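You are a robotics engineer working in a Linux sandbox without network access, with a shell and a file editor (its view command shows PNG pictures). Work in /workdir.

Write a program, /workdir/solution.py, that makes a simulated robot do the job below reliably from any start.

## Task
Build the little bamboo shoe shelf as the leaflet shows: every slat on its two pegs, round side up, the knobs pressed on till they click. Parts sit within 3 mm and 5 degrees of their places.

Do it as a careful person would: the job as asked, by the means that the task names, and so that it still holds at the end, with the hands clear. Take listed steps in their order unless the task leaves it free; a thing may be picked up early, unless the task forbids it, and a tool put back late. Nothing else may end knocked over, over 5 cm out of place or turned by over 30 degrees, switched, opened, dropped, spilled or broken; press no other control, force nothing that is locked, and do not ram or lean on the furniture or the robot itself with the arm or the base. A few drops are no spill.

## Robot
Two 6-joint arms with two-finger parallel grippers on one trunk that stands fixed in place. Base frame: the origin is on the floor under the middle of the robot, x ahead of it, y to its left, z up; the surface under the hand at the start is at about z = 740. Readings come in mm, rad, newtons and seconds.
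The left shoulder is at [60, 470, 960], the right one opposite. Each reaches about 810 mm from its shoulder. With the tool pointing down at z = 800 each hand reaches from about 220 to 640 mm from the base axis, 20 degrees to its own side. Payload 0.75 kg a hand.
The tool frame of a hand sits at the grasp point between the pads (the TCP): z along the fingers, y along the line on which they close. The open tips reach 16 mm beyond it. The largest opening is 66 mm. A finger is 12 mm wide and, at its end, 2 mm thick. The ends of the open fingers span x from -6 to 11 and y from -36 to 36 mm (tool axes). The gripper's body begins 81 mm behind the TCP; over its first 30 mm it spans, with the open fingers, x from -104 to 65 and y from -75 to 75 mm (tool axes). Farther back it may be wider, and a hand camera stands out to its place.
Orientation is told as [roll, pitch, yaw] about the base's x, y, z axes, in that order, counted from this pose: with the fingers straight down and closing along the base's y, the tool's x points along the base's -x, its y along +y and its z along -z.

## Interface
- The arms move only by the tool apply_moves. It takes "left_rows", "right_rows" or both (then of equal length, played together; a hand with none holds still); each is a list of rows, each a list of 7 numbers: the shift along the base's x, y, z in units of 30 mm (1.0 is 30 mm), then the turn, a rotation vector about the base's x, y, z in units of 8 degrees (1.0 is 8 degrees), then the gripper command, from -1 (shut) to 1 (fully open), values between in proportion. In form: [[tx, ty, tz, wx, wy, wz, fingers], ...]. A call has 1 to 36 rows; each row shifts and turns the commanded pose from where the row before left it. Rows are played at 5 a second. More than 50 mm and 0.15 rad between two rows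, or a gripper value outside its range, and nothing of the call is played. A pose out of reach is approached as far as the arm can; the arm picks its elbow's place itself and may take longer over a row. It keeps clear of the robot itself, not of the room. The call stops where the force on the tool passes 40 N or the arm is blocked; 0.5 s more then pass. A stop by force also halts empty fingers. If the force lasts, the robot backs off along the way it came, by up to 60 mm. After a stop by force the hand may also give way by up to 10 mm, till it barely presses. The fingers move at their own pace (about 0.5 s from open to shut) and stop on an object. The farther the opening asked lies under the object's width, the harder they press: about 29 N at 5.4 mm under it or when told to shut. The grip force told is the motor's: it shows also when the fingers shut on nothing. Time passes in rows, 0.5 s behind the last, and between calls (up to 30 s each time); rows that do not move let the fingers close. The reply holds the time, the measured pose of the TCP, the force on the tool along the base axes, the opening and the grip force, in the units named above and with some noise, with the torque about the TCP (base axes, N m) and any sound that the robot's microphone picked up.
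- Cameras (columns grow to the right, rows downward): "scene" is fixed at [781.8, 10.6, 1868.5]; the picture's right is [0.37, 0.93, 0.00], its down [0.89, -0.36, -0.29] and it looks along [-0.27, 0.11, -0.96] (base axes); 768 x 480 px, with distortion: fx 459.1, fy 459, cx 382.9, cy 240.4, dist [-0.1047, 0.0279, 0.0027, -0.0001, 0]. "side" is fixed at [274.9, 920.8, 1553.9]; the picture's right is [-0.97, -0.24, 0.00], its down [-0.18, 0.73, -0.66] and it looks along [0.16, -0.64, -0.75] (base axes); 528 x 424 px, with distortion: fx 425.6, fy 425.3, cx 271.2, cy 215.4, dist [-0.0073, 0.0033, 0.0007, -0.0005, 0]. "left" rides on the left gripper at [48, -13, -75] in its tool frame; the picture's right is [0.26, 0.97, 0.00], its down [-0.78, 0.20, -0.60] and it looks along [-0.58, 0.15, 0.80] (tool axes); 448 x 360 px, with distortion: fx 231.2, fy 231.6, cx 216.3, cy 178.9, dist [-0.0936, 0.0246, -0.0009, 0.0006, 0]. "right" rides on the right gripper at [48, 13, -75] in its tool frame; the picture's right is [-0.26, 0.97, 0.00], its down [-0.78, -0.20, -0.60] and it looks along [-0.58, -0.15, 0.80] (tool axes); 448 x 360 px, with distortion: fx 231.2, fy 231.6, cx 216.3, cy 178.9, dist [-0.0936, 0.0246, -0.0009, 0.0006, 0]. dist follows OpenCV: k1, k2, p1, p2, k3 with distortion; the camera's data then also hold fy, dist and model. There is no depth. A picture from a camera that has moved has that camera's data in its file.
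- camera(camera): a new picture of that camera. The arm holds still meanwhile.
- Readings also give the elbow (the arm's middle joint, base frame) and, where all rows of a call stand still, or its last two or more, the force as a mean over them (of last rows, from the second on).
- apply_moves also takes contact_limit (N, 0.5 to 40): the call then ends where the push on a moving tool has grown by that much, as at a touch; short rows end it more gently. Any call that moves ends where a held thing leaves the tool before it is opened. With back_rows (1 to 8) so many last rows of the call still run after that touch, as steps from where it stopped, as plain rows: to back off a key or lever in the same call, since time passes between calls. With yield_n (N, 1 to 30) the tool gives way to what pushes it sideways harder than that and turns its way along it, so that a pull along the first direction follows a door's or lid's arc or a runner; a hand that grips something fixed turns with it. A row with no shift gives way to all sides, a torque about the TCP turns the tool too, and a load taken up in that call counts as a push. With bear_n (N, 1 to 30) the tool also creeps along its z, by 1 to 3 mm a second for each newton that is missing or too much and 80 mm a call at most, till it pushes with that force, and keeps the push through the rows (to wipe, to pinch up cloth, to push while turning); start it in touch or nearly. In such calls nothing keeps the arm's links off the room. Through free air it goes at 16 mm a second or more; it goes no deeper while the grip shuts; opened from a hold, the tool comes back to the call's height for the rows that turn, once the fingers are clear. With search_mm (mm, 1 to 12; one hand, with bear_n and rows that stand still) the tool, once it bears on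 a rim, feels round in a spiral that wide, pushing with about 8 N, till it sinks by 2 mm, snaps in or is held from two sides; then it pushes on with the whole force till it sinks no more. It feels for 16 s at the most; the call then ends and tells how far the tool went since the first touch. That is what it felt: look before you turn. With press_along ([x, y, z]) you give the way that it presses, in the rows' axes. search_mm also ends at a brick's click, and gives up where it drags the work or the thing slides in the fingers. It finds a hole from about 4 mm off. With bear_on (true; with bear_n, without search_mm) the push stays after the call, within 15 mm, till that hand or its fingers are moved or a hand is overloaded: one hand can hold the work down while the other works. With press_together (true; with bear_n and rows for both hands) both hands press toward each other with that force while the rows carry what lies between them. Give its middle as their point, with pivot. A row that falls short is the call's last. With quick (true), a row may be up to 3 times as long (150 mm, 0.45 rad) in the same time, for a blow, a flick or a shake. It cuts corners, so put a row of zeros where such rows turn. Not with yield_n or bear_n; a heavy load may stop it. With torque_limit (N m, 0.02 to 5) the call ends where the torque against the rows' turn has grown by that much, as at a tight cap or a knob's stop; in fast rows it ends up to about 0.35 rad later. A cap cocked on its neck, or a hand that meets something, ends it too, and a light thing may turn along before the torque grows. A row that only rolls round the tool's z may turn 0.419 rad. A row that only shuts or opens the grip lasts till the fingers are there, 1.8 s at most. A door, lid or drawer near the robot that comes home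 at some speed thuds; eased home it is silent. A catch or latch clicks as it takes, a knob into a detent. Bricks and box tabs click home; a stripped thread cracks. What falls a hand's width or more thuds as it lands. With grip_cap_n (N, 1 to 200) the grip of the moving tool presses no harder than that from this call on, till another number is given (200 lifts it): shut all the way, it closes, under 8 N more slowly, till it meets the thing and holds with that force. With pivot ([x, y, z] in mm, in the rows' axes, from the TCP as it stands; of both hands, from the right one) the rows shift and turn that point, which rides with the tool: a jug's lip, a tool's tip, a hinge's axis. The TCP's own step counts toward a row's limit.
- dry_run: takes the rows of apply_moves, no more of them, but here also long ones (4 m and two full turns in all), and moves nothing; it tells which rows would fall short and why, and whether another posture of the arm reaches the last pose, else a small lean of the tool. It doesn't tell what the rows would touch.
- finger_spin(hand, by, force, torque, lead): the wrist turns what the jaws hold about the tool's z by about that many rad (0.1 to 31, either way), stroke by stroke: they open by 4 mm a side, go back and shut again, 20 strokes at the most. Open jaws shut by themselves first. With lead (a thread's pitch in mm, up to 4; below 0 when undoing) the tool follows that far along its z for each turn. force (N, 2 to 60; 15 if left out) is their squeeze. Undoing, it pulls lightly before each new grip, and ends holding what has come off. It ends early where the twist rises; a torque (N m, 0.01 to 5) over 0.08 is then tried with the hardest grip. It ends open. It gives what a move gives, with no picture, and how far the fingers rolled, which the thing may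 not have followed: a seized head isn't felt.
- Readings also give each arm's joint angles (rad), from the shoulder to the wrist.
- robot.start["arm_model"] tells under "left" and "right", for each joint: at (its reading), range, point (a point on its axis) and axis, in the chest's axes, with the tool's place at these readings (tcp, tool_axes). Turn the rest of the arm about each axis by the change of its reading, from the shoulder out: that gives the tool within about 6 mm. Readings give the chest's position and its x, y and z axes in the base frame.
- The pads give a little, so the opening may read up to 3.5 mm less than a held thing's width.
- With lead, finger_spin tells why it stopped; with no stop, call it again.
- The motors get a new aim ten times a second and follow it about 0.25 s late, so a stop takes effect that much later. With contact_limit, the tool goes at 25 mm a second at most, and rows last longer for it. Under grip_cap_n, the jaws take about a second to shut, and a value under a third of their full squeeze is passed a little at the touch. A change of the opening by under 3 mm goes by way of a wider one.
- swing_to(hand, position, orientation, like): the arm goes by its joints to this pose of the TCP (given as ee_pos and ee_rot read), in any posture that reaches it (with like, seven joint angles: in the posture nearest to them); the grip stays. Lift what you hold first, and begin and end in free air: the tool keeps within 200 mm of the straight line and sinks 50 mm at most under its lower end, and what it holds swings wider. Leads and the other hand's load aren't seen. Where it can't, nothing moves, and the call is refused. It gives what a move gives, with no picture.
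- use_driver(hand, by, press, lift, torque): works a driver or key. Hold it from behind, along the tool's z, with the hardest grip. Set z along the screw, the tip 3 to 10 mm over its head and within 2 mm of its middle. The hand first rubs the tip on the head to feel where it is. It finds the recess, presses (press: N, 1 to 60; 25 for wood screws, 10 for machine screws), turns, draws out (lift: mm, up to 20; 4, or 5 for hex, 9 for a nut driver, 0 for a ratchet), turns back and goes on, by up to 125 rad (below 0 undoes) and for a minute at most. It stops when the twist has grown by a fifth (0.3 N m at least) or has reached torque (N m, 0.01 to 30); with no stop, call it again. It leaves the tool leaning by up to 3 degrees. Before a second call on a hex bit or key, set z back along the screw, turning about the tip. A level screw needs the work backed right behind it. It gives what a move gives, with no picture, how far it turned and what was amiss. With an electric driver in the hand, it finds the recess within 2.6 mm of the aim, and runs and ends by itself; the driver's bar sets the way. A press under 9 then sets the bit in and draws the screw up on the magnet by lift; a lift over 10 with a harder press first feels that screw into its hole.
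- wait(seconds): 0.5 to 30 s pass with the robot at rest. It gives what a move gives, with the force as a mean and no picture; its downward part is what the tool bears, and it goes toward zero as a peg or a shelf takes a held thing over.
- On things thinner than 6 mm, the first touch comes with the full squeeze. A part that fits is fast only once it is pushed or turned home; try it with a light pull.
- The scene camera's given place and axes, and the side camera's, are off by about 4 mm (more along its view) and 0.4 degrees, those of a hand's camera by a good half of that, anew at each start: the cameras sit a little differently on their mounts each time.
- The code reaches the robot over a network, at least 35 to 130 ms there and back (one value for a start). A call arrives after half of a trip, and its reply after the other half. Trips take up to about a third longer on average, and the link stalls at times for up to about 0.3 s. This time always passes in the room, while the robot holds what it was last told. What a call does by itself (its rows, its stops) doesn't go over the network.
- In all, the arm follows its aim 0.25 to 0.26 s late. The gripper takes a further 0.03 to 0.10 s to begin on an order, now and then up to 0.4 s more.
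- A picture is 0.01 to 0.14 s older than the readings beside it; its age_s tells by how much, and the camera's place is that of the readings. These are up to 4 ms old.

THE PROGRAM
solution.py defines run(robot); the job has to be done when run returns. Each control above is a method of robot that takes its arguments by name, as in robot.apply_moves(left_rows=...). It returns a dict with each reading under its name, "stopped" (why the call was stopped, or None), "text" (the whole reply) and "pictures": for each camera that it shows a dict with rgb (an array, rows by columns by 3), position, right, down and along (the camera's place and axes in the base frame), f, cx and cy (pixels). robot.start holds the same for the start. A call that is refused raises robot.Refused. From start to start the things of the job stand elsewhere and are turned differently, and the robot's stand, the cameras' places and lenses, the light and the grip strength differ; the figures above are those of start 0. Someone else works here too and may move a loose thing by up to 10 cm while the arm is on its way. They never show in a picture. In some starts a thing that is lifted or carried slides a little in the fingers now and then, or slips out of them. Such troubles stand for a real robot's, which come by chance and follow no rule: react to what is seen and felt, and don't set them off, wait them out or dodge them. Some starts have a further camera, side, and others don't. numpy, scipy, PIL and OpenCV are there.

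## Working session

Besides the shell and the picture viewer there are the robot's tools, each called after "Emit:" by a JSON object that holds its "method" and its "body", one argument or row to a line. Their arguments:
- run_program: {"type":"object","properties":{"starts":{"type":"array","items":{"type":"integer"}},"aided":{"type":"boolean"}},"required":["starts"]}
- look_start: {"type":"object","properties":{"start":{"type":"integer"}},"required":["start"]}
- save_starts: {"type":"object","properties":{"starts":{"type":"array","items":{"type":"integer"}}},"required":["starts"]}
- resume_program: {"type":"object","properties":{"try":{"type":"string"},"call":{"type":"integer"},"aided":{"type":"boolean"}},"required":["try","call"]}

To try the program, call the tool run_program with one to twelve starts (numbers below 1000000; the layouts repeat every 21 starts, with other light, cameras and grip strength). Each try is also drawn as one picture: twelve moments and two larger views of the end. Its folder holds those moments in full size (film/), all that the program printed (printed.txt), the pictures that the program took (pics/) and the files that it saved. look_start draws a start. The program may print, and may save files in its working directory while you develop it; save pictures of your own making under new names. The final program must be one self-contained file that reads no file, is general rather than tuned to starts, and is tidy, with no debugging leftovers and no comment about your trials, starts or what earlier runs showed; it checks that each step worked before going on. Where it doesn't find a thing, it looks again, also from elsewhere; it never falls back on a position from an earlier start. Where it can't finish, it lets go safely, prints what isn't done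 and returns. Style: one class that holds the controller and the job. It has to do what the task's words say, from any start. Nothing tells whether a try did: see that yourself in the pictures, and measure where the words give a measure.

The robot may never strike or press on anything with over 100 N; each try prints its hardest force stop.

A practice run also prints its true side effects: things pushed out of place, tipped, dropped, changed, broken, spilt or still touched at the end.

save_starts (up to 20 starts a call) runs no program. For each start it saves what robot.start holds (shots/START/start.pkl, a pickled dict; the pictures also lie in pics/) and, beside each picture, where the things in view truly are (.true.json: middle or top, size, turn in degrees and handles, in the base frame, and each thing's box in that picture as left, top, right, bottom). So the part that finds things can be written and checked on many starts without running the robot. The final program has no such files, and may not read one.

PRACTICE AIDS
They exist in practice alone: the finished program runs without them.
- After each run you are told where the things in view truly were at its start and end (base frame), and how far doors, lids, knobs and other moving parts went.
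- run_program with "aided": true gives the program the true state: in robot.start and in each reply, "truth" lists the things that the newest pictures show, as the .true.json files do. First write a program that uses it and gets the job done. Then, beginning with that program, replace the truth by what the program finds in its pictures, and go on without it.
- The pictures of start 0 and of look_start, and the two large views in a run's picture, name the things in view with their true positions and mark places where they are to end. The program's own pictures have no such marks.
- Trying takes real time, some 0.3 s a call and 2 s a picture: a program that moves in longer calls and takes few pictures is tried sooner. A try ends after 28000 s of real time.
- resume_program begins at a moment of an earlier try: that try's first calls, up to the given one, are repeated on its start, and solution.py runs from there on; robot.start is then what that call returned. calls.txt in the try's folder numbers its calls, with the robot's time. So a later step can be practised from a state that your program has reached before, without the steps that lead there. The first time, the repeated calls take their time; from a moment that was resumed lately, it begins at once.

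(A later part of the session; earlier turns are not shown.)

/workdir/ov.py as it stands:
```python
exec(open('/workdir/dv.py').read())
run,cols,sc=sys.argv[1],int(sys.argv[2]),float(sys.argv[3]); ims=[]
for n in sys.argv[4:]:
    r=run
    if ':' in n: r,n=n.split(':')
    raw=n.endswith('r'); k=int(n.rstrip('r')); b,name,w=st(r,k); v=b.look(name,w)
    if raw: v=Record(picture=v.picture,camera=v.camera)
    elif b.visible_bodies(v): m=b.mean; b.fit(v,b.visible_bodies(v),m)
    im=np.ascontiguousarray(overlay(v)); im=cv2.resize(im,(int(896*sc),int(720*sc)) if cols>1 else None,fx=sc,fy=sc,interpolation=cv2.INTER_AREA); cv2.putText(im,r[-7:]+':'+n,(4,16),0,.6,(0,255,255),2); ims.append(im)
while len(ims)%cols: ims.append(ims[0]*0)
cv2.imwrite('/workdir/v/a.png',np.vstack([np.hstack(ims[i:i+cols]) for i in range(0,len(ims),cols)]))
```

View /workdir/runs/027_start103/film.png

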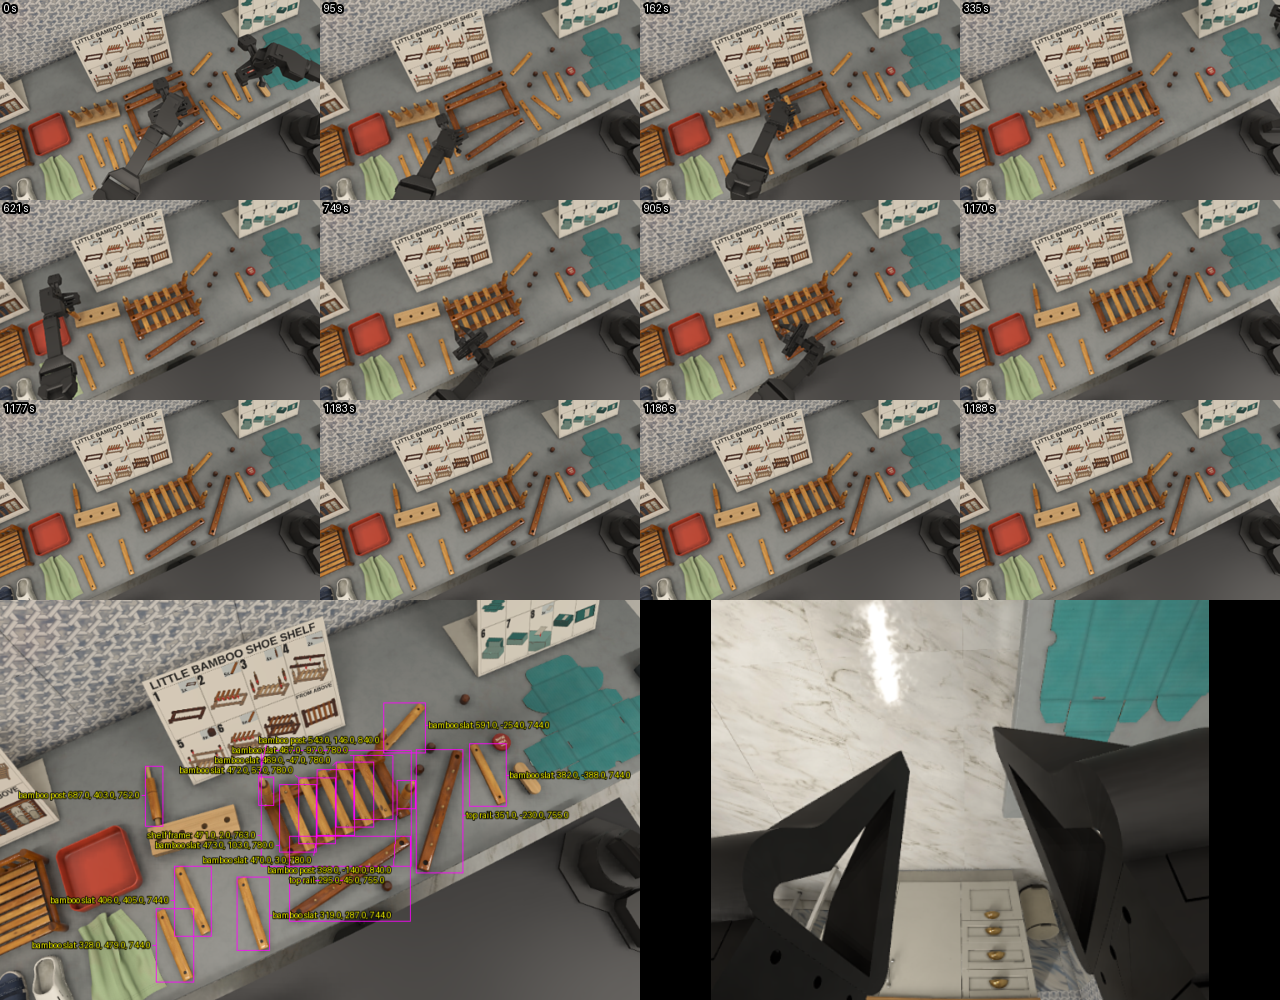

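```bash
cd /workdir && cat src/f_plan.py; grep -n "def grasp_table" -A48 src/a_geometry.py; grep -n "def rests" -A14 src/a_geometry.py
```

```text
    # ------------------------------------------------------------ planning

    def part_boxes(self, part, pose=None):
        pose = self.pose(part) if pose is None else pose
        return [(pose @ shift(*centre), half) for centre, half in part.shape.boxes]

    def obstacles(self, without=None, coming=()):
        """Boxes of all that stands around, of the robot's stand and of the parts that will fill the coming seats."""
        boxes = self.leaflets + [(arm.shoulder @ shift(0, -arm.side * inward, z), np.array(half)) for arm in self.arms
                                 for inward, z, half in ((0, -180, (110, 110, 130)), (190, -195, (130, 300, 60)))]
        for part in self.parts:
            leaves = coming and part.seat and part.seat.base is self.holder
            if part is not without and not part.lost and not part.arm and not leaves:
                boxes = boxes + self.part_boxes(part)
        for seat in coming:
            boxes = boxes + self.part_boxes(Record(shape=self.models[seat.kind]), self.seat_pose(seat))
        return boxes

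    def room_around(self, part, poses, others):
        boxes = [box for other in others for box in self.part_boxes(other)]
        return ball_gaps(apply(poses, part.shape.balls[:, :3]), part.shape.balls[:, 3], boxes).min(-1)

    def arm_gaps(self, arm, angles, opening, boxes, load=None):
        """For each posture, the least spare room of the hand, the forearm and the load; also that over clutter."""
        frames = self.true_links(arm, angles)
        balls = hand_balls(arm.side, opening)
        if load:
            held = load.shape.balls
            balls = np.vstack([balls, np.c_[apply(self.own_pose(load), held[:, :3]), held[:, 3:]]])
        forearm = [(0, 0, z, 42, 8) for z in range(0, 300, 50)]
        centres = np.concatenate([apply(frames[6], balls[:, :3]), apply(frames[2], np.array(forearm)[:, :3])], -2)
        radii, margins = np.vstack([balls, forearm])[:, 3:].T
        height = centres[..., Z] - TABLE_Z - radii
        spare = np.minimum(ball_gaps(centres, radii, boxes), np.where(margins > 1, height, height + 4)) - margins
        if self.clutter is None:
            return spare.min(-1), spare.min(-1)
        return spare.min(-1), np.maximum(on_map(self.clutter, centres) - radii, height - 45).min(-1)

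    def pose_costs(self, arm, tools, opening, lift, boxes):
        """How awkward it is to grasp or let go at each tool pose; infinite where the arm can't.

        Near a straight elbow or wrist the tool is hard to place finely.
        """
        costs, which = np.full(len(tools), np.inf), np.arange(len(tools))
        wrists = tools[:, :3, 3] - HAND_LENGTH * tools[:, :3, 2] - arm.shoulder[:3, 3]
        which = which[norm(wrists, axis=1) < 625]
        costs[which] = 0
        for stage in (shift(z=lift) @ tools, tools @ shift(z=-BACK_OFF), tools):
            if len(which):
                angles = self.angles_for(arm, stage[which])
                spare = np.minimum(angles - JOINT_LOW, JOINT_HIGH - angles).min(1)
                costs[which] += np.where(spare > 0, 1.5 * np.square(np.maximum(1 - spare / 0.25, 0)), np.inf)
                costs[which] += 2.5 * np.square(np.maximum(1.05 - angles[:, 2], 0) / 0.6)
                costs[which] += np.interp(angles[:, 4], [0.08, 0.22, 0.4], [7, 1.2, 0])
                angles, which = angles[spare > 0], which[spare > 0]
            if len(which):
                room, over_clutter = self.arm_gaps(arm, angles, opening, boxes)
                cramped = np.maximum(1 - room / 3, 0) + np.clip(-over_clutter / 8, 0, 3)
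                costs[which] += np.where(room > 0, cramped, np.inf)
                which = which[room > 0]
        return costs

    def place_costs(self, arm, kind, places, tools, boxes, opening=None):
        """Costs, by place, grasp and symmetric turn of the part, of having the tool at its place."""
        spins = self.grasps[kind].spins
        costs = [self.pose_costs(arm, (place.pose @ spins[None] @ tools[:, None]).reshape(-1, 4, 4),
                                 opening or WIDTH[kind] + 11, self.lift_height(kind), boxes)
                 for place in places]
        return np.reshape(costs, (len(places), len(tools), len(spins)))

    @staticmethod
    def seat_depth(kind):
        return {"slat": PEG_LENGTH, "post": POST_FOOT, "rail": POST_LENGTH - POST_SHOULDER,
                "knob": POST_LENGTH - POST_SHOULDER - RAIL_TOP}[kind]

    def lift_height(self, kind):
        return self.seat_depth(kind) + 22

    def place_at(self, seat, cost=0.0):
        return Record(seat=seat, pose=self.seat_pose(seat), cost=cost)

    def goals(self, part):
        """Where a part may go next: posts fill their seats in order, the far rail is best laid first."""
        for seats in self.steps:
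            seats = [seat for seat in seats if seat.kind == part.kind and not seat.part]
            regrets = [part.regrets.get(seat.name, 0) for seat in seats]
            free = [self.place_at(seat, regret - min(regrets)) for seat, regret in zip(seats, regrets)]
            if free:
                free[-1].cost += 6.0 * (part.kind == "rail" and len(free) > 1)
                return free[:1] if part.kind == "post" else free
        return []

    def built_before(self, step):
        """The seats, still free, whose parts will stand in the way when this step is due."""
        return [seat for seats in self.steps[1:step] for seat in seats if not seat.part]

    def share_out(self, parts):
        """Matches parts of one kind to the free seats so that few need a stopover.

        Each part gets its regrets: the cost of the best match in which it takes a certain seat.
        """
        now, seats, columns = np.array([[min(self.pick_costs(part).min(), 30)] for part in parts]), [], []
        for step in range(len(self.steps)):
            free = [seat for seat in self.steps[step] if parts and seat.kind == parts[0].kind and not seat.part]
            if free:
                coming = self.built_before(step)
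                picks = np.array([self.pick_costs(part, coming).min(2) for part in parts])
                use = self.use_costs(free[0].kind, [self.place_at(seat) for seat in free], self.obstacles(None, coming))
                walled_in = bool(coming) & (picks.min((1, 2))[:, None] >= np.minimum(now + 2, 7))
                columns.append(np.maximum((picks[:, :, None] + use).min((1, 3)) - now, RELAY_COST * walled_in))
                seats += free
        if not seats:
            return []
        extra = np.hstack(columns)
        costs = np.interp(extra, [0, RELAY_COST, 3 * RELAY_COST], [0, RELAY_COST, 1.5 * RELAY_COST])
        for (row, part), (column, seat) in product(enumerate(parts), enumerate(seats)):
            rest = np.delete(np.delete(costs, row, 0), column, 1)
            own = costs[row, column] * any(seat is other for other in self.due_step())
            part.regrets[seat.name] = 2 * (own + rest[linear_sum_assignment(rest)].sum())
        return [Record(part=parts[row], seat=seats[column], extra=extra[row, column], now=now[row, 0])
                for row, column in zip(*linear_sum_assignment(costs))]

    def stopovers(self, part, boxes):
        """Places where a part can wait for another grasp: free holes for a post, else free spots of the table.

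        A rail may also lie on the lower slats.
        """
        if part.kind == "post":
            return [self.place_at(seat) for seat in self.steps[1] + self.holder_seats if not seat.part][1:]
        x, y = np.array([*product(np.arange(self.table_front, 660, 10), range(-500, 501, 15))]).T
        balls, spots, rooms = part.shape.balls, [], []
        for yaw in {"slat": range(-90, 90, 15), "rail": range(-90, 90, 5), "knob": [0]}[part.kind]:
            poses = flat(x, y, yaw * DEG)
            centres = apply(poses, balls[:, :3])
            room = (on_map(self.clutter, centres) - balls[:, 3]).min(1) * (centres[..., X].min(1) >= self.table_front)
            if room.max() > 11:
                spots.append(poses[room > 11])
                gaps = ball_gaps(centres[room > 11], balls[:, 3], boxes + self.keep_clear)
                rooms.append(np.minimum(room[room > 11], gaps.min(1)))
        poses, room, places = np.concatenate(spots + [shift()[None]]), np.concatenate(rooms + [[0]]), []
        ends = apply(poses, np.array(MARKS[part.kind])[[0, -1]])
        merit = np.where(room > 11, np.minimum(room, 30) - np.abs(poses[:, Y, 3]) / 25, -np.inf)
        while len(places) < 70 and merit.max() > -np.inf:
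            best = merit.argmax()
            places.append(Record(seat=None, pose=poses[best], cost=max(0.0, 25 - room[best]) / 7))
            apart = [norm(ends - ends[best, order], axis=2).max(1) for order in ([0, 1], [1, 0])]
            merit[np.minimum(*apart) < 42] = -np.inf
        deck = self.pose(self.frame) @ shift(z=FRAME_TOP + SLAT_TOP)
        if part.kind == "rail" and all(seat.part for seat in self.steps[0]):
            if ball_gaps(apply(shift(z=8) @ deck, balls[:, :3]), balls[:, 3], boxes).min() > 0:
                places.append(Record(seat=None, pose=deck, cost=1.0))
        return places

    def use_costs(self, kind, places, boxes):
        """Costs, by arm, place and grasp, of setting a part down or taking it up again."""
        tools, index = np.unique(self.grasps[kind].held.round(6), axis=0, return_inverse=True)
        costs = np.array([self.place_costs(arm, kind, places, tools, boxes).min(2) for arm in self.arms])
        return costs[..., index.ravel()] + np.outer([bool(place.seat) for place in places], self.grasps[kind].blind)

    def onward_costs(self, part, relay, coming=(), detour=0.0):
        """What is left to do from the goals and, if relay, from stopovers; also from each arm's each grasp.

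        The part waits at its stopover till the coming seats are filled. Going straight to a goal costs the detour.
        """
        boxes, goals = self.obstacles(part, coming), self.goals(part)
        places = goals + (self.stopovers(part, boxes) if relay else [])
        costs, is_goal = np.array([place.cost for place in places]), np.arange(len(places)) < len(goals)
        wanted = is_goal & (costs < (7 if np.isinf(detour) else np.inf))
        use, left = self.use_costs(part.kind, places, boxes), np.where(wanted, costs, np.inf)
        for hop in range(2):
            once_held = (use + left[:, None]).min(1) + self.grasps[part.kind].cost
            from_there = (use + once_held[:, None]).min((0, 2)) + costs + 5
            left = np.where(is_goal, costs + detour, np.minimum(left, from_there))
            if coming and not hop:
                use = self.use_costs(part.kind, places, self.obstacles(part))
        return Record(places=places, left=left, once_held=(use + left[:, None]).min(1))

    def face(self, part):
        """The turn in a part's frame that brings its underside down, if it is a slat that lies upside down."""
        return UPSIDE_DOWN if part.kind == "slat" and self.pose(part)[Z, Z] < 0 else shift()

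    def pick_costs(self, part, coming=()):
        """Costs of taking a part where it is, by arm, grasp and symmetric turn."""
        table, place = self.grasps[part.kind], Record(pose=self.pose(part) @ self.face(part))
        boxes = [(pose, half - part.leeway) for pose, half in self.obstacles(part, coming)]
        costs = np.full((2, len(table.cost), len(table.spins)), np.inf)
        for (number, arm), opening in product(enumerate(self.arms), np.unique(table.opening)):
            same = (table.opening == opening) & ((table.aside == 0) | (part.strayed or part.setbacks + part.leeway > 0))
            wedged = table.approach[same] @ shift(y=0.8 * table.aside[same])
            costs[number, same] = self.place_costs(arm, part.kind, [place], wedged, boxes, opening)[0]
        # Skewed jaws swing a slat round as they shut.
        for share in (0.3, 0.6, 0.9, 1.1) if table.skew.any() else ():
            swings = shift(table.offset) @ turn(Z, share * table.skew) @ shift(-table.offset)
            centres = apply(place.pose @ table.spins @ swings[:, None], part.shape.balls[:, :3])
            room = ball_gaps(centres, np.full(centres.shape[2], WIDTH[part.kind] / 2), boxes).min(2)
            costs[:, (room < 0) & (table.skew[:, None] != 0)] = np.inf
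        return costs + table.cost[:, None]

    def plan_move(self, part, onward):
        """The cheapest arm and grasp for a part; after setbacks with it, chance varies the choice."""
        total = self.pick_costs(part) + onward.once_held[..., None]
        for shape in ((2, 1, 1), (total.shape[1], 1), total.shape[2]):
            total += 1.5 * min(part.setbacks, 4) * self.random.random(shape)
        number, grasp, spin = np.unravel_index(total.argmin(), total.shape)
        return Record(cost=total.min(), part=part, arm=self.arms[number], grasp=grasp,
                      spin=self.face(part) @ self.grasps[part.kind].spins[spin], onward=onward)

    def plan_put(self, arm, onward):
        """The best place, and turn of the part there, for the load as it really sits in the fingers."""
        part = arm.load
        costs = self.place_costs(arm, part.kind, onward.places, inv(self.own_pose(part))[None], self.obstacles(part))
        costs = costs[:, 0] + onward.left[:, None]
        place, spin = np.unravel_index(costs.argmin(), costs.shape)
        return Record(cost=costs.min(), place=onward.places[place], spin=self.grasps[part.kind].spins[spin])

    def plan_side_view(self, arm, part, side):
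        """A tool pose from which the hand's camera sees a slat aslant, as far as possible from that side."""
        yaw, tilt, back = np.array([*product(range(-150, 181, 30), range(-60, 41, 10), (85, 115))]).T
        tools = self.face(part) @ turn(Z, yaw * DEG) @ turn(Y, np.pi - tilt * DEG) @ shift(z=-back)
        eyes = (tools @ self.own_pose(self.cameras[arm.name]))[:, :3, 3]
        costs = 12 * np.abs(np.arctan2(eyes[:, Y], np.abs(eyes[:, Z])) - 0.65 * side) + 6 * np.abs(np.cos(yaw * DEG))
        tools = self.pose(part) @ tools
        costs += self.pose_costs(arm, tools, FULL_OPENING, 0, self.obstacles()) / 2
        return Record(cost=costs.min(), tool=tools[costs.argmin()])

    def plan_meeting(self, giver, taker):
        """A pose in free air for the giver's slat, its round side toward the taker, and the taker's hold on it."""
        part, table, boxes = giver.load, self.grasps["slat"], self.obstacles()
        x, y, z, yaw, spin = np.array([*product((330, 420), (-120, 0, 120), (1040, 1120), (-0.5, 0, 0.5), range(12))]).T
        poses = flat(x, y, yaw, z) @ turn(X, giver.side * np.pi / 2) @ turn(Z, spin * 30 * DEG)
        hold, plain = inv(self.own_pose(part)), ~table.rough & (np.abs(table.tilt) < 0.3)
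        holds = table.spins @ table.held[plain, None]
        costs = self.place_costs(taker, "slat", [Record(pose=pose) for pose in poses], table.held[plain], boxes)
        costs += self.pose_costs(giver, poses @ hold, FULL_OPENING, 0, boxes)[:, None, None]
        costs += (table.cost + self.onward_costs(part, True).once_held[int(taker.side < 0)])[plain, None]
        costs[:, np.abs(apply(holds, [PAD])[..., 0, X] - apply(hold, [PAD])[0, X]) < 45] = np.inf
        # The taker's camera should look down rather than up.
        costs += 3 * (poses[:, None, None] @ holds @ self.own_pose(self.cameras[taker.name]))[..., Z, Z]
        costs += 2 * self.random.random(len(poses))[:, None, None]
        if np.isinf(costs.min()):
            raise Trouble("the hands can't meet")
        pose, *grasp = np.unravel_index(costs.argmin(), costs.shape)
        return poses[pose], holds[tuple(grasp)]

    def other_hand(self, arm):
        """Boxes for the other hand and its load, while that hand holds something out."""
        other = self.arms[arm.side > 0]
        if other.parked or not other.load:
            return []
        return self.part_boxes(other.load) + [(self.tool(other) @ shift(*ball[:3]), np.full(3, ball[3]))
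                                              for ball in hand_balls(other.side, other.opening)]

    def best_route(self, arm, goal, ways):
        """The best of the routes that leave the start, and the goal, by some amount along these ways of the joints.

        Squeeze and overhang tell how much closer it gets to things, and its load to the table's edge, than its ends.
        """
        ends, boxes = np.array([arm.angles, goal]), self.obstacles() + self.other_hand(arm)
        vias = np.clip(ends + DETOURS * ways, np.minimum(JOINT_LOW, ends), np.maximum(JOINT_HIGH, ends))
        routes = np.concatenate([0 * vias[:, :1] + arm.angles, vias, 0 * vias[:, :1] + goal], 1)
        postures = np.concatenate([np.linspace(routes[:, leg], routes[:, leg + 1], count, axis=1)
                                   for leg, count in enumerate((14, 30, 14))], 1)
        room = np.minimum(*self.arm_gaps(arm, postures, arm.opening if arm.load else arm.asked, boxes, arm.load))
        tools, overhang = self.true_links(arm, postures)[-1], 0 * room
        if arm.load:
            centre = apply(self.own_pose(arm.load), arm.load.shape.balls[:, :3]).mean(0)
            overhang = np.maximum(self.table_front + 40 - apply(tools, [centre])[..., 0, X], 0)
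        steps = norm(np.diff(tools[..., :3, 3], axis=1), axis=2)
        squeeze = np.maximum(np.minimum(room[:, [0, -1]].min(1), 10) - room.min(1), 0)
        unease = np.square(np.maximum(26 - room, 0) / 4) + np.square(np.minimum(overhang, 90) / 15)
        costs = (steps * (1 + unease[:, 1:])).sum(1) + 1000 * squeeze
        k = costs.argmin()
        return Record(cost=costs[k], route=routes[k], squeeze=squeeze[k], room=room[k].min(),
                      overhang=overhang[k].max() - overhang[k, [0, -1]].max())

    def travel(self, arm, goal):
        """Moves to these joint readings through free air, raising the arm or going round as far as needed.

        A load is kept over the table, so that it can be picked up again should it slip out.
        """
        goal, options = self.within_reach(arm, goal), []
        plain = list(product((UP_AND_IN, UP_AND_OUT), repeat=2))[:4 if arm.load else 1]
        for number, scatter in enumerate([0] * len(plain) + [0.4, 0.4, 0.7, 0.7, 1, 1]):
            ways = plain[number % len(plain)] + scatter * self.random.standard_normal((len(DETOURS), 2, 6))
            options.append(self.best_route(arm, goal, ways))
            best = min(options, key=lambda option: (option.squeeze >= 1.5, option.cost))
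            if best.squeeze < 1.5 and best.overhang < 8:
                break
        if best.squeeze > 3 and best.room < 0:
            raise Trouble(f"no free way for the {arm.name} arm")
        self.follow(arm, [b for a, b in zip(best.route, best.route[1:]) if np.abs(b - a).max() > 1e-6] or [goal])
        arm.command = arm.shoulder @ links(arm.angles + arm.way * FRICTION)[-1]

169:def grasp_table(kind):
170-    """Tool poses in the part's frame, as approached and as held once the jaws have squared the part up.
171-
172-    A tilt turns the tool about its closing line; a skew or lean turns that line, for parts at the edge of reach.
173-    Set aside, one finger wedges itself between the part and its neighbour.
174-    """
175-    def mix(offsets, tilts, skews=(0,), leans=(0,), asides=(0,)):
176-        return [*product(offsets, tilts, skews, leans, asides)]
177-
178-    tilts = (-36, -24, -12, 0, 12, 24, 33, 40)
179-    options = {
180-        "slat": mix(range(-60, 61, 15), tilts) + mix(range(-60, 61, 15), (-24, 0, 24, 33), asides=(-5.5, 5.5))
181-        + mix(range(-60, 61, 30), (-36, 24, 33, 40), skews=(-44, -32, -20, 20, 32, 44)),
182-        "rail": mix(range(-75, 76, 15), tilts)
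183-        + mix((-85, *range(-75, 76, 25), 85), (-36, -24, 18, 24, 28, 33, 40),
184-              leans=(-18, -12, -9, -6, -3, 3, 6, 9, 12, 18)),
185-        "post": mix([112], (-74, -66, -56, -46, 0, 10, 19)) + mix([95], (0, 12, 24)) + mix([78], (12, 24, 32))
186-        + mix([112], (-74, -66, -56), asides=(-5.5, 5.5)),
187-        "knob": mix([10], (-36, -24, -12, 0, 12, 24, 32, 38)) + mix([16], (-58, -50, -42, 44, 47))
188-        + mix([19], (49, 51, 53, 55)) + mix([12], (-58, -24, 0, 24), asides=(-5.5, 5.5)),
189-    }[kind]
190-    offset, tilt, skew, lean, aside = (np.array(options) * [1, DEG, DEG, DEG, 1]).T
191-    opening = (WIDTH[kind] + 12 * np.abs(np.sin(skew))) / np.cos(skew) + 11
192-    down = turn(Y, np.pi - tilt)
193-    if kind in ("post", "knob"):
194-        held = shift(z=offset) @ down @ shift(*-PAD)
195-        approach = held @ shift(y=aside)
196-        cost = np.square(tilt / 0.5) if kind == "knob" else np.square(tilt / 0.7) + (112 - offset) / 40
197-    else:
198-        rail = kind == "rail"
199-        spot = turn(Z, np.pi / 2 * rail) @ shift(offset, 0, 1.2 + 2 * rail + 5 * abs(np.sin(tilt)))
200-        tip = down @ shift(-PAD[X], 0, -FINGER_END)
201-        held = spot @ tip
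202-        approach = spot @ shift(0, aside, opening / 2 * np.abs(np.sin(lean))) @ turn(Z, skew) @ turn(X, lean) @ tip
203-        cost = np.square(tilt / 0.45) + np.square((offset + 30 * (not rail)) / 45)
204-        cost += 3 * ((skew != 0) | (lean != 0)) + np.square(skew / 0.4) + np.square(lean / 0.15)
205-    spins = turn(Z, np.arange(0, 360, {"post": 15, "knob": 7.5}.get(kind, 180)) * DEG)
206-    # Seen at a low angle, a rail hides its posts.
207-    blind = np.square(np.maximum(tilt - 0.2, 0) / 0.13) * (kind == "rail")
208-    return Record(approach=approach, held=held, opening=opening, cost=cost + 8 * (aside != 0), blind=blind, spins=spins,
209-                  offset=offset, tilt=tilt, skew=skew, aside=aside, rough=(skew != 0) | (lean != 0) | (aside != 0))
210-
211-
212-def rests(kind):
213-    """The ways in which a dropped part may lie, with its middle over the origin."""
214-    if kind == "post":
215-        return turn(Z, [0, np.pi]) @ shift(-72, 0, 11.85) @ turn(Y, np.pi / 2)
216-    if kind == "knob":
217-        return [shift(), *turn(Z, np.arange(0, 360, 30) * DEG) @ shift(-12, 0, 11.73) @ turn(Y, np.pi / 2)]
212:def rests(kind):
213-    """The ways in which a dropped part may lie, with its middle over the origin."""
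214-    if kind == "post":
215-        return turn(Z, [0, np.pi]) @ shift(-72, 0, 11.85) @ turn(Y, np.pi / 2)
216-    if kind == "knob":
217-        return [shift(), *turn(Z, np.arange(0, 360, 30) * DEG) @ shift(-12, 0, 11.73) @ turn(Y, np.pi / 2)]
218-    return [shift(), UPSIDE_DOWN] if kind == "slat" else [shift()]
219-
220-
221-# ---------------------------------------------------------------- models of the parts
222-
223-TABLE, DARK, LIGHT, PEG, HOLE, POST, KNOB, BLOCK, FINGER, LINE = range(10)
224-COLOURS = np.array([(128, 128, 128), (125, 62, 27), (200, 142, 60), (167, 130, 77), (32, 20, 12),
225-                    (150, 88, 32), (62, 38, 30), (170, 132, 82), (34, 34, 34), (32, 20, 12)], float)
226-
```

```bash
cd /workdir && cat src/e_survey.py | sed -n '/def try_poses/,$p'; sed -n '/^PICK c312/,+22p' runs/027_start103/dev.txt | grep -E 'look#|opening|SEAT' | cut -c1-150; echo; sed -n '/^PICK c513/,/^TROUBLE 550/p' runs/027_start110/dev.txt | grep -E 'look#|opening|SEAT|!!'| cut -c1-130;  sed -n '/^PUT c632/,/^TROUBLE 698/p' runs/027_start110/dev.txt | grep -E 'look#|opening|SEAT|!!|PICK|TROU'| cut -c1-130; echo; grep -E -B4 'TROUBLE' runs/027_start111/dev.txt | grep -E 'look#|PICK' | cut -c1-130
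```

```text
    def try_poses(self, view, part, poses, spread=ON_TABLE, least=0.0):
        """Fits a lost part to the picture from each of these poses, and keeps the best fit if it is a good one.

        A fit in line of sight with a known part of the same kind may only be an echo of that one, and counts less.
        """
        mean, family, best = self.mean, self.family(part), Record(merit=0, poses=[])
        spread, known = spread * (2 if part is self.holder else 1), self.known_pixels(view, part.kind)
        for pose in [pose for pose in poses if self.plausible(part, pose)]:
            self.mean = mean.copy()
            self.set_family(part, [pose] + [pose @ member.seat.place for member in family[1:]], spread)
            prior = self.mean
            self.seek(view, family)
            support = self.fit(view, family, prior)[1]
            own, fitted = support.get(part.number), [self.pose(member) for member in family]
            for member in family:
                member.lost = True
            if own and own.score > least and self.agreement(family, support) > 0.55:
                pixels = covered(view, self.pose(view.camera), [(part.shape, fitted[0])])
                echo = (pixels * known).sum() / (pixels.sum() + 1)
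                merit = (1 - echo) * own.score * own.points ** 0.25
                if merit > best.merit and (echo < 0.5 or self.plausible(part, fitted[0])):
                    best = Record(merit=merit, poses=fitted)
        self.mean = mean
        if best.poses:
            self.set_family(part, best.poses, spread)
        return bool(best.poses)

    def set_family(self, part, poses, spread):
        self.set_pose(part, poses[0], spread)
        for member, pose in zip(self.family(part)[1:], poses[1:]):
            self.put_in_seat(member, member.seat, pose)

    def map_room(self, view):
        """Notes how far each spot is from things that are no parts of the shelf, and which of them look like parts."""
        camera = self.pose(view.camera)
        pixels = map_pixels(view, camera, 10)
        image = sample(view.image, pixels)
        taken = covered(view, camera, [(part.shape, self.pose(part)) for part in self.parts if not part.lost])
        taken = sample(cv2.dilate(taken, np.ones((7, 7), np.uint8)), pixels) > 0.5
        grey = (np.ptp(image, axis=2) < 0.16 * image.max(2)) & (image.max(2) > 72) & (image.min(2) < 165)
        free = cv2.morphologyEx((grey | taken).astype(np.uint8), cv2.MORPH_CLOSE, np.ones((3, 3), np.uint8))
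        self.clutter = CELL * cv2.distanceTransform(free * self.bare_table().astype(np.uint8), cv2.DIST_L2, 5)
        if not np.ndim(self.lookalikes) and not any(part.lost for part in self.parts):
            wooden = np.max([likeness(image, colour) for colour, *_ in PATTERNS.values()], axis=0) * (1 - free)
            self.lookalikes = cv2.blur(wooden, (13, 13)) > 0.15
        if not any(part.moves for part in self.parts):
            self.table_front = min([400] + [apply(self.pose(part), part.shape.balls[:, :3])[:, X].min()
                                            for part in self.parts if not part.lost])

  look#102 c314 left agree 0.68 n4 post28:0.68/0.38/150 1.4s
  look#103 c316 left agree 0.63 n4 post28:0.61/0.37/166 1.3s
   opening 0 c318 -> 22.3 33.3
  look#104 c320 left agree 1.00 n4 post28:0.44/0.34/181 1.0s
  look#105 c323 left agree 0.88 n13 frame23:0.98/0.89/123 post28:0.43/0.37/143 0.7s
  look#106 c325 left agree 0.86 n14 frame23:0.92/0.74/84 post28:0.46/0.32/168 0.6s
  look#107 c330 left agree 0.87 n14 frame23:0.99/0.85/81 post28:0.46/0.31/165 0.6s

  look#150 c518 left agree 0.94 n10 knob42:1.00/0.88/50 0.1s
  look#151 c520 left agree 0.92 n7 knob42:1.00/0.87/61 0.1s
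   opening 0 c524 -> 22.9 33.3
  look#152 c526 left agree 0.89 n10 knob42:0.70/0.47/46 0.4s
  look#153 c528 left agree 0.89 n12 knob42:0.71/0.53/45 0.6s
  look#154 c530 left agree 0.89 n10 knob42:0.71/0.66/45 0.4s
  look#155 c533 left agree 0.87 n9 knob42:0.59/0.54/41 0.4s
   SEAT off [0.4 -1.8 15.2] F[-2 0 4]
  look#156 c536 left agree 0.92 n10 knob42:0.63/0.46/41 0.5s
  look#157 c538 left agree 0.93 n9 knob42:0.60/0.45/45 0.5s
  look#158 c541 left agree 0.93 n9 knob42:0.60/0.49/43 0.7s
  look#159 c543 left agree 0.91 n9 knob42:0.59/0.43/44 0.6s
  !! 548 {'heard': 'pop'}
   SEAT off [-0.3 1.8 -8.2] F[3 -2 3]
  look#160 c550 left agree 1.00 n0  2.1s
  look#190 c635 left agree 0.81 n6 knob42:0.64/0.54/50 0.8s
   SEAT off [0.2 -3.3 1.3] F[-4 7 6]
   opening 34 c640 -> 33.9 0.0
  look#191 c642 left agree 0.82 n10 knob42:0.64/0.41/58 0.6s
PICK c642 knob42 at [268 169 740] left cost 2.2 tcp [4 0 22] tilt 0 skew 0 rough 0 aside 0.0 t2183
  look#192 c645 left agree 0.85 n6 knob42:0.41/0.26/51 0.5s
TROUBLE 645 a knob isn't where it was
   opening 34 c646 -> 33.9 0.1
  look#193 c649 scene agree 0.95 n17 knob43:0.33/0.30/15 0.3s
PICK c649 knob42 at [267 168 740] left cost 4.2 tcp [4 0 22] tilt 0 skew 0 rough 0 aside 0.0 t2209
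  look#194 c651 left agree 0.79 n6 knob42:0.44/0.30/50 0.5s
PICK c651 knob42 at [268 178 752] left cost 9.8 tcp [-7 0 30] tilt 49 skew 0 rough 0 aside 0.0 t2219
  look#195 c654 left agree 0.80 n4 knob42:0.76/0.58/54 0.5s
  look#196 c656 left agree 0.73 n4 knob42:0.65/0.52/57 0.8s
   opening 0 c661 -> 22.2 33.0
  look#197 c663 left agree 0.72 n4 knob42:0.52/0.33/42 0.6s
  look#198 c666 left agree 0.91 n10 knob42:0.49/0.26/41 0.5s
  look#199 c668 left agree 0.91 n10 knob42:0.63/0.43/43 0.5s
  look#200 c671 left agree 0.90 n9 knob42:0.66/0.62/41 0.5s
  look#201 c673 left agree 0.91 n9 knob42:0.67/0.58/42 0.4s
   SEAT off [-1.0 -0.6 12.1] F[-0 -2 2]
  look#202 c676 left agree 0.90 n8 knob42:0.65/0.53/43 0.5s
  look#203 c678 left agree 0.92 n10 knob42:0.34/0.34/47 0.7s
TROUBLE 678 the held knob can't be made out
   opening 36 c682 -> 34.5 0.1
  look#204 c686 scene agree 0.95 n17 knob43:0.33/0.30/15 0.3s
PICK c686 knob42 at [266 173 740] left cost 3.8 tcp [1 0 23] tilt 12 skew 0 rough 0 aside 0.0 t2341
  look#205 c688 left agree 0.95 n7 knob42:0.75/0.60/51 0.5s
  look#206 c690 left agree 0.94 n6 knob42:0.77/0.53/60 0.5s
   opening 0 c692 -> 22.6 32.7
  look#207 c694 left agree 1.00 n7 knob42:0.46/0.38/52 0.5s
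  look#208 c696 left agree 0.92 n9 frame23:1.00/0.84/24 knob42:0.41/0.33/49 0.5s
  look#209 c698 left agree 0.89 n7 frame23:1.00/0.94/27 knob42:0.31/0.26/49 0.6s
TROUBLE 698 the held knob can't be made out

PICK c463 knob44 at [468 771 740] left cost 0.0 tcp [4 0 22] tilt 0 skew 0 rough 0 aside 0.0 t1465
  look#140 c465 left agree 1.00 n0  0.8s
PICK c469 knob44 at [467 777 740] left cost 1.3 tcp [1 0 23] tilt 12 skew 0 rough 0 aside 0.0 t1485
  look#142 c471 left agree 1.00 n0  0.8s
PICK c475 knob44 at [373 222 903] left cost 2.6 tcp [4 0 22] tilt 0 skew 0 rough 0 aside 0.0 t1505
  look#144 c477 left agree 0.91 n17 knob44:0.45/0.39/44 0.6s
PICK c481 knob44 at [467 776 740] left cost 1.2 tcp [-1 0 23] tilt 24 skew 0 rough 0 aside 0.0 t1529
  look#146 c483 left agree 1.00 n0  0.8s
PICK c487 knob44 at [468 770 740] left cost 2.0 tcp [6 0 21] tilt -12 skew 0 rough 0 aside 0.0 t1547
  look#148 c489 left agree 1.00 n0  0.8s
PICK c493 knob44 at [467 778 740] left cost 5.2 tcp [4 0 22] tilt 0 skew 0 rough 0 aside 0.0 t1564
  look#150 c495 left agree 1.00 n0  0.6s
PICK c499 knob44 at [468 777 740] left cost 1.7 tcp [6 0 21] tilt -12 skew 0 rough 0 aside 0.0 t1582
  look#152 c501 left agree 1.00 n0  0.7s
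PICK c505 knob44 at [469 779 740] left cost 2.3 tcp [8 0 19] tilt -24 skew 0 rough 0 aside 0.0 t1601
  look#154 c507 left agree 1.00 n0  0.7s
```

```bash
cd /workdir && export OMP_NUM_THREADS=1; cat src/e_survey.py | sed -n '1,/def try_poses/p'; grep -E 'PICK.*knob|SURVEY|PUT.*knob' runs/027_start111/dev.txt | cut -c1-110; grep -E 'PICK|PUT|TROUBLE|SURVEY|!!' runs/027_start110/dev.txt | cut -c1-110 | sed -n '/SURVEY 754/,+12p'; python3 ov.py 027_start110 4 0.5 152 159 160 191 192 197 205 208 027_start103:102 027_start103:105 027_start111:139 027_start111:140
```

```text
    # ------------------------------------------------------------ finding things

    def survey(self, thorough=True):
        """With both arms out of the way, checks all parts from above and looks for those that are gone."""
        for arm in self.arms:
            self.park(arm)
        view = self.look("scene")
        self.leaflets = leaflet_boxes(view, self.pose(view.camera))
        for part in self.parts:
            if not part.arm and self.refuted(view, part):
                self.lose(part)
        self.find_lost(view)
        self.cov = self.fit(view, self.visible_bodies(view), self.mean)[0]
        self.map_room(view)
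        if thorough and self.missing():
            self.look_around()

    def refuted(self, view, part):
        """Whether the view from above shows that a part is gone. Posts and knobs on the shelf hardly show in it."""
        support = view.support.get(part.number)
        if support and (part.seat or part.kind == "knob" and part.sighted and not self.on_table(part, self.pose(part))):
            return part.kind in ("slat", "rail") and support.points > 40 and support.share < 0.2
        return bool(support) and support.share < 0.45

    def missing(self, kind=None):
        return [part for part in self.parts if part.lost and not part.seat and kind in (None, part.kind)]

    def look_around(self):
        """Looks for lost parts from the side and with the cameras of empty hands."""
        if "side" in self.cameras:
            self.find_lost(self.look("side"))
        for arm in self.arms:
            for azimuth, radius in ((-50, 360), (-25, 400), (5, 400), (-15, 250)):
                if self.missing() and not arm.load:
                    self.find_lost(self.look_out(arm, arm.side * azimuth * DEG, radius, 1010, 0, -15))
            self.park(arm)

    def look_out(self, arm, azimuth, radius, height, yaw, tilt):
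        """Looks down at the table from a place given about the arm's shoulder; yaw and tilt are in degrees."""
        spot = arm.shoulder[:2, 3] + radius * np.array([np.cos(azimuth), np.sin(azimuth)])
        tool = flat(*spot, azimuth + arm.side * yaw * DEG, height) @ turn(Y, np.pi - tilt * DEG)
        self.travel(arm, self.angles_for(arm, tool))
        return self.look(arm.name)

    def find_lost(self, view):
        """Tries the lost parts flat on the table, then in or just over the free seats, then on top of others."""
        for kind in PATTERNS:
            for spot in self.spots(view, kind, on_top=False):
                if self.missing(kind):
                    self.try_poses(view, self.missing(kind)[0], spot @ rests(kind)[:2 if kind == "post" else 1])
        for kind in filter(self.missing, WIDTH):
            seats = [seat for seat in self.seats if seat.kind == kind and not (seat.part or seat.base.lost)
                     and all(support.part for support, _ in seat.anchors)]
            poses = [self.seat_pose(seat) for seat in seats]
            for spot in self.spots(view, kind, on_top=True) if kind != "knob" else ():
                poses += self.perches(view, kind, spot)
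            for part in self.missing(kind):
                if not self.try_poses(view, part, poses, ASTRAY, least=0.5):
                    break
                for seat in seats:
                    if seat.base is self.holder and self.seat_error(part, seat) < 8 and self.pose(part)[Z, Z] > 0.9:
                        self.put_in_seat(part, seat)

    def known_pixels(self, view, kind):
        known = [(part.shape, self.pose(part)) for part in self.parts if part.kind == kind and not part.lost]
        return covered(view, self.pose(view.camera), known)

    def spots(self, view, kind, on_top):
        """Poses on the table where the picture resembles a missing part, and known parts don't account for it."""
        if not self.missing(kind):
            return []
        colour, height, rectangles, yaws = PATTERNS[kind]
        pixels = map_pixels(view, self.pose(view.camera), height)
        image = sample(view.image, pixels)
        plan = alike = likeness(image, colour) * inside(view.picture, pixels)
        for other, (other_colour, *_) in PATTERNS.items():
            explained = np.minimum(likeness(image, other_colour) / np.maximum(alike, 0.01), 1) if on_top else 1
            plan = plan * (1 - sample(self.known_pixels(view, other), pixels) * explained)
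        score, best_yaws = match(plan, rectangles, yaws)
        score *= self.bare_table() * (1 - self.lookalikes)
        return peaks(score, best_yaws, 4 * len(self.missing(kind)) + 8, 0.25)

    def perches(self, view, kind, spot):
        """Poses along the line of sight to a spot in which a part would come to rest on the table or on others."""
        sight = self.pose(view.camera)[:3, 3] - spot[:3, 3]
        pitches = np.array(sorted(np.arange(-10, 11) * 0.06, key=abs))
        raised = shift(*np.outer(sight / sight[Z], np.arange(0, 190, 3))) @ spot
        poses = raised[:, None] @ turn(X if kind == "rail" else Y, pitches)
        corners = self.models[kind].samples[:, :3]
        points = apply(poses @ rests(kind)[0], corners[::1 + len(corners) // 80])
        clear = np.minimum(ball_gaps(points, np.zeros(1), self.obstacles()), points[..., Z] - TABLE_Z).min(2) > -2
        borne = np.flatnonzero(np.diff(clear.any(1), prepend=False) & clear.any(1))
        return [poses[k, clear[k].argmax()] @ rest for k in borne for rest in rests(kind)[:2 if kind == "post" else 1]]

    def bare_table(self):
        """Mask of the map without what lies behind the leaflets' lower edges."""
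        points = np.dstack([MAP_X, MAP_Y, 0 * MAP_X + TABLE_Z + 16])
        hidden = [(local[..., X] > -half[X]) & (np.abs(local[..., Y]) < half[Y])
                  for local, half in ((apply(inv(pose), points), half) for pose, half in self.leaflets)]
        return ~np.any(hidden + [MAP_X < 0], axis=0)

    def plausible(self, part, pose):
        """Whether a part could be there: not inside another, nor where a close look has shown none."""
        phantoms = [phantom for kind, phantom in self.phantoms if kind == part.kind]
        if any(norm(gap(pose, phantom) * doubt(1, roll=30)) < 12 for phantom in phantoms):
            return False
        others = [other for other in self.parts if not other.lost and not other.arm
                  and (other.kind == part.kind or self.on_table(part, pose))]
        return self.room_around(part, pose, others) > -9

    def try_poses(self, view, part, poses, spread=ON_TABLE, least=0.0):
SURVEY 4 []
SURVEY 162 []
PICK c181 knob43 at [471 -156 740] right cost 6.4 tcp [4 0 22] tilt 0 skew 0 rough 0 aside 0.0 t582
PUT c194 knob43 table[316 -125 0] cost 6.4
SURVEY 329 []
SURVEY 387 []
PICK c387 knob41 at [631 -196 740] right cost 0.8 tcp [8 0 19] tilt -24 skew 0 rough 0 aside 0.0 t1223
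PUT c399 knob41 frame[68 -145 166] cost 0.0
PICK c413 knob42 at [507 -248 740] right cost 0.0 tcp [4 0 22] tilt 0 skew 0 rough 0 aside 0.0 t1312
PUT c422 knob42 frame[-68 -145 166] cost 0.0
PICK c435 knob43 at [316 -126 739] left cost 1.5 tcp [-3 0 22] tilt 32 skew 0 rough 0 aside 0.0 t1373
PUT c450 knob43 frame[68 145 166] cost 0.0
PICK c463 knob44 at [468 771 740] left cost 0.0 tcp [4 0 22] tilt 0 skew 0 rough 0 aside 0.0 t1465
SURVEY 469 [('rail30', '[510 89 886 -1 1]'), ('knob41', '[506 -55 906 -1 0]'), ('knob43', '[513 234 906 -1 0]'
PICK c469 knob44 at [467 777 740] left cost 1.3 tcp [1 0 23] tilt 12 skew 0 rough 0 aside 0.0 t1485
SURVEY 475 [('knob44', '[373 222 903 -0 5]')]
PICK c475 knob44 at [373 222 903] left cost 2.6 tcp [4 0 22] tilt 0 skew 0 rough 0 aside 0.0 t1505
SURVEY 481 [('knob44', '[467 776 740 0 0]')]
PICK c481 knob44 at [467 776 740] left cost 1.2 tcp [-1 0 23] tilt 24 skew 0 rough 0 aside 0.0 t1529
SURVEY 487 [('knob44', '[468 770 740 0 0]')]
PICK c487 knob44 at [468 770 740] left cost 2.0 tcp [6 0 21] tilt -12 skew 0 rough 0 aside 0.0 t1547
SURVEY 493 [('knob44', '[467 778 740 0 0]')]
PICK c493 knob44 at [467 778 740] left cost 5.2 tcp [4 0 22] tilt 0 skew 0 rough 0 aside 0.0 t1564
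SURVEY 499 [('knob44', '[468 777 740 0 0]')]
PICK c499 knob44 at [468 777 740] left cost 1.7 tcp [6 0 21] tilt -12 skew 0 rough 0 aside 0.0 t1582
SURVEY 505 [('knob44', '[469 779 740 0 0]')]
PICK c505 knob44 at [469 779 740] left cost 2.3 tcp [8 0 19] tilt -24 skew 0 rough 0 aside 0.0 t1601
SURVEY 515 [('knob44', '[523 -131 740 0 0]')]
PICK c515 knob44 at [523 -131 740] right cost 10.9 tcp [-3 0 22] tilt 32 skew 0 rough 0 aside 0.0 t1645
PUT c525 knob44 table[316 -125 0] cost 6.4
PICK c534 knob44 at [317 -124 740] left cost 8.2 tcp [-3 0 22] tilt 32 skew 0 rough 0 aside 0.0 t1697
PUT c545 knob44 frame[-68 145 166] cost 0.0
SURVEY 561 [('rail29', '[374 81 886 -1 1]'), ('knob42', '[371 -64 906 -1 0]'), ('knob44', '[375 227 906 -1 0]'
SURVEY 734 []
SURVEY 754 [('knob42', '[260 175 740 -0 0]')]
PICK c754 knob42 at [260 175 740] left cost 6.5 tcp [4 0 22] tilt 0 skew 0 rough 0 aside 0.0 t2603
PICK c757 knob42 at [254 168 752] left cost 10.2 tcp [11 0 22] tilt -42 skew 0 rough 0 aside 0.0 t2613
PUT c769 knob42 frame[-68 145 166] cost 0.3
TROUBLE 771 the held knob can't be made out
  !! 773 {'heard': 'thud'}
SURVEY 776 [('knob42', '[256 240 740 -0 0]')]
PICK c776 knob42 at [256 240 740] left cost 4.0 tcp [4 0 22] tilt 0 skew 0 rough 0 aside 0.0 t2677
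PUT c785 knob42 frame[-68 145 166] cost 0.0
  !! 796 {'heard': 'snap'}
SURVEY 802 []
PICK c802 slat34 at [328 467 740] left cost 0.2 tcp [-11 0 18] tilt 0 skew 0 rough 0 aside 0.0 t2754
PUT c810 slat34 frame[0 50 166] cost 0.0
```

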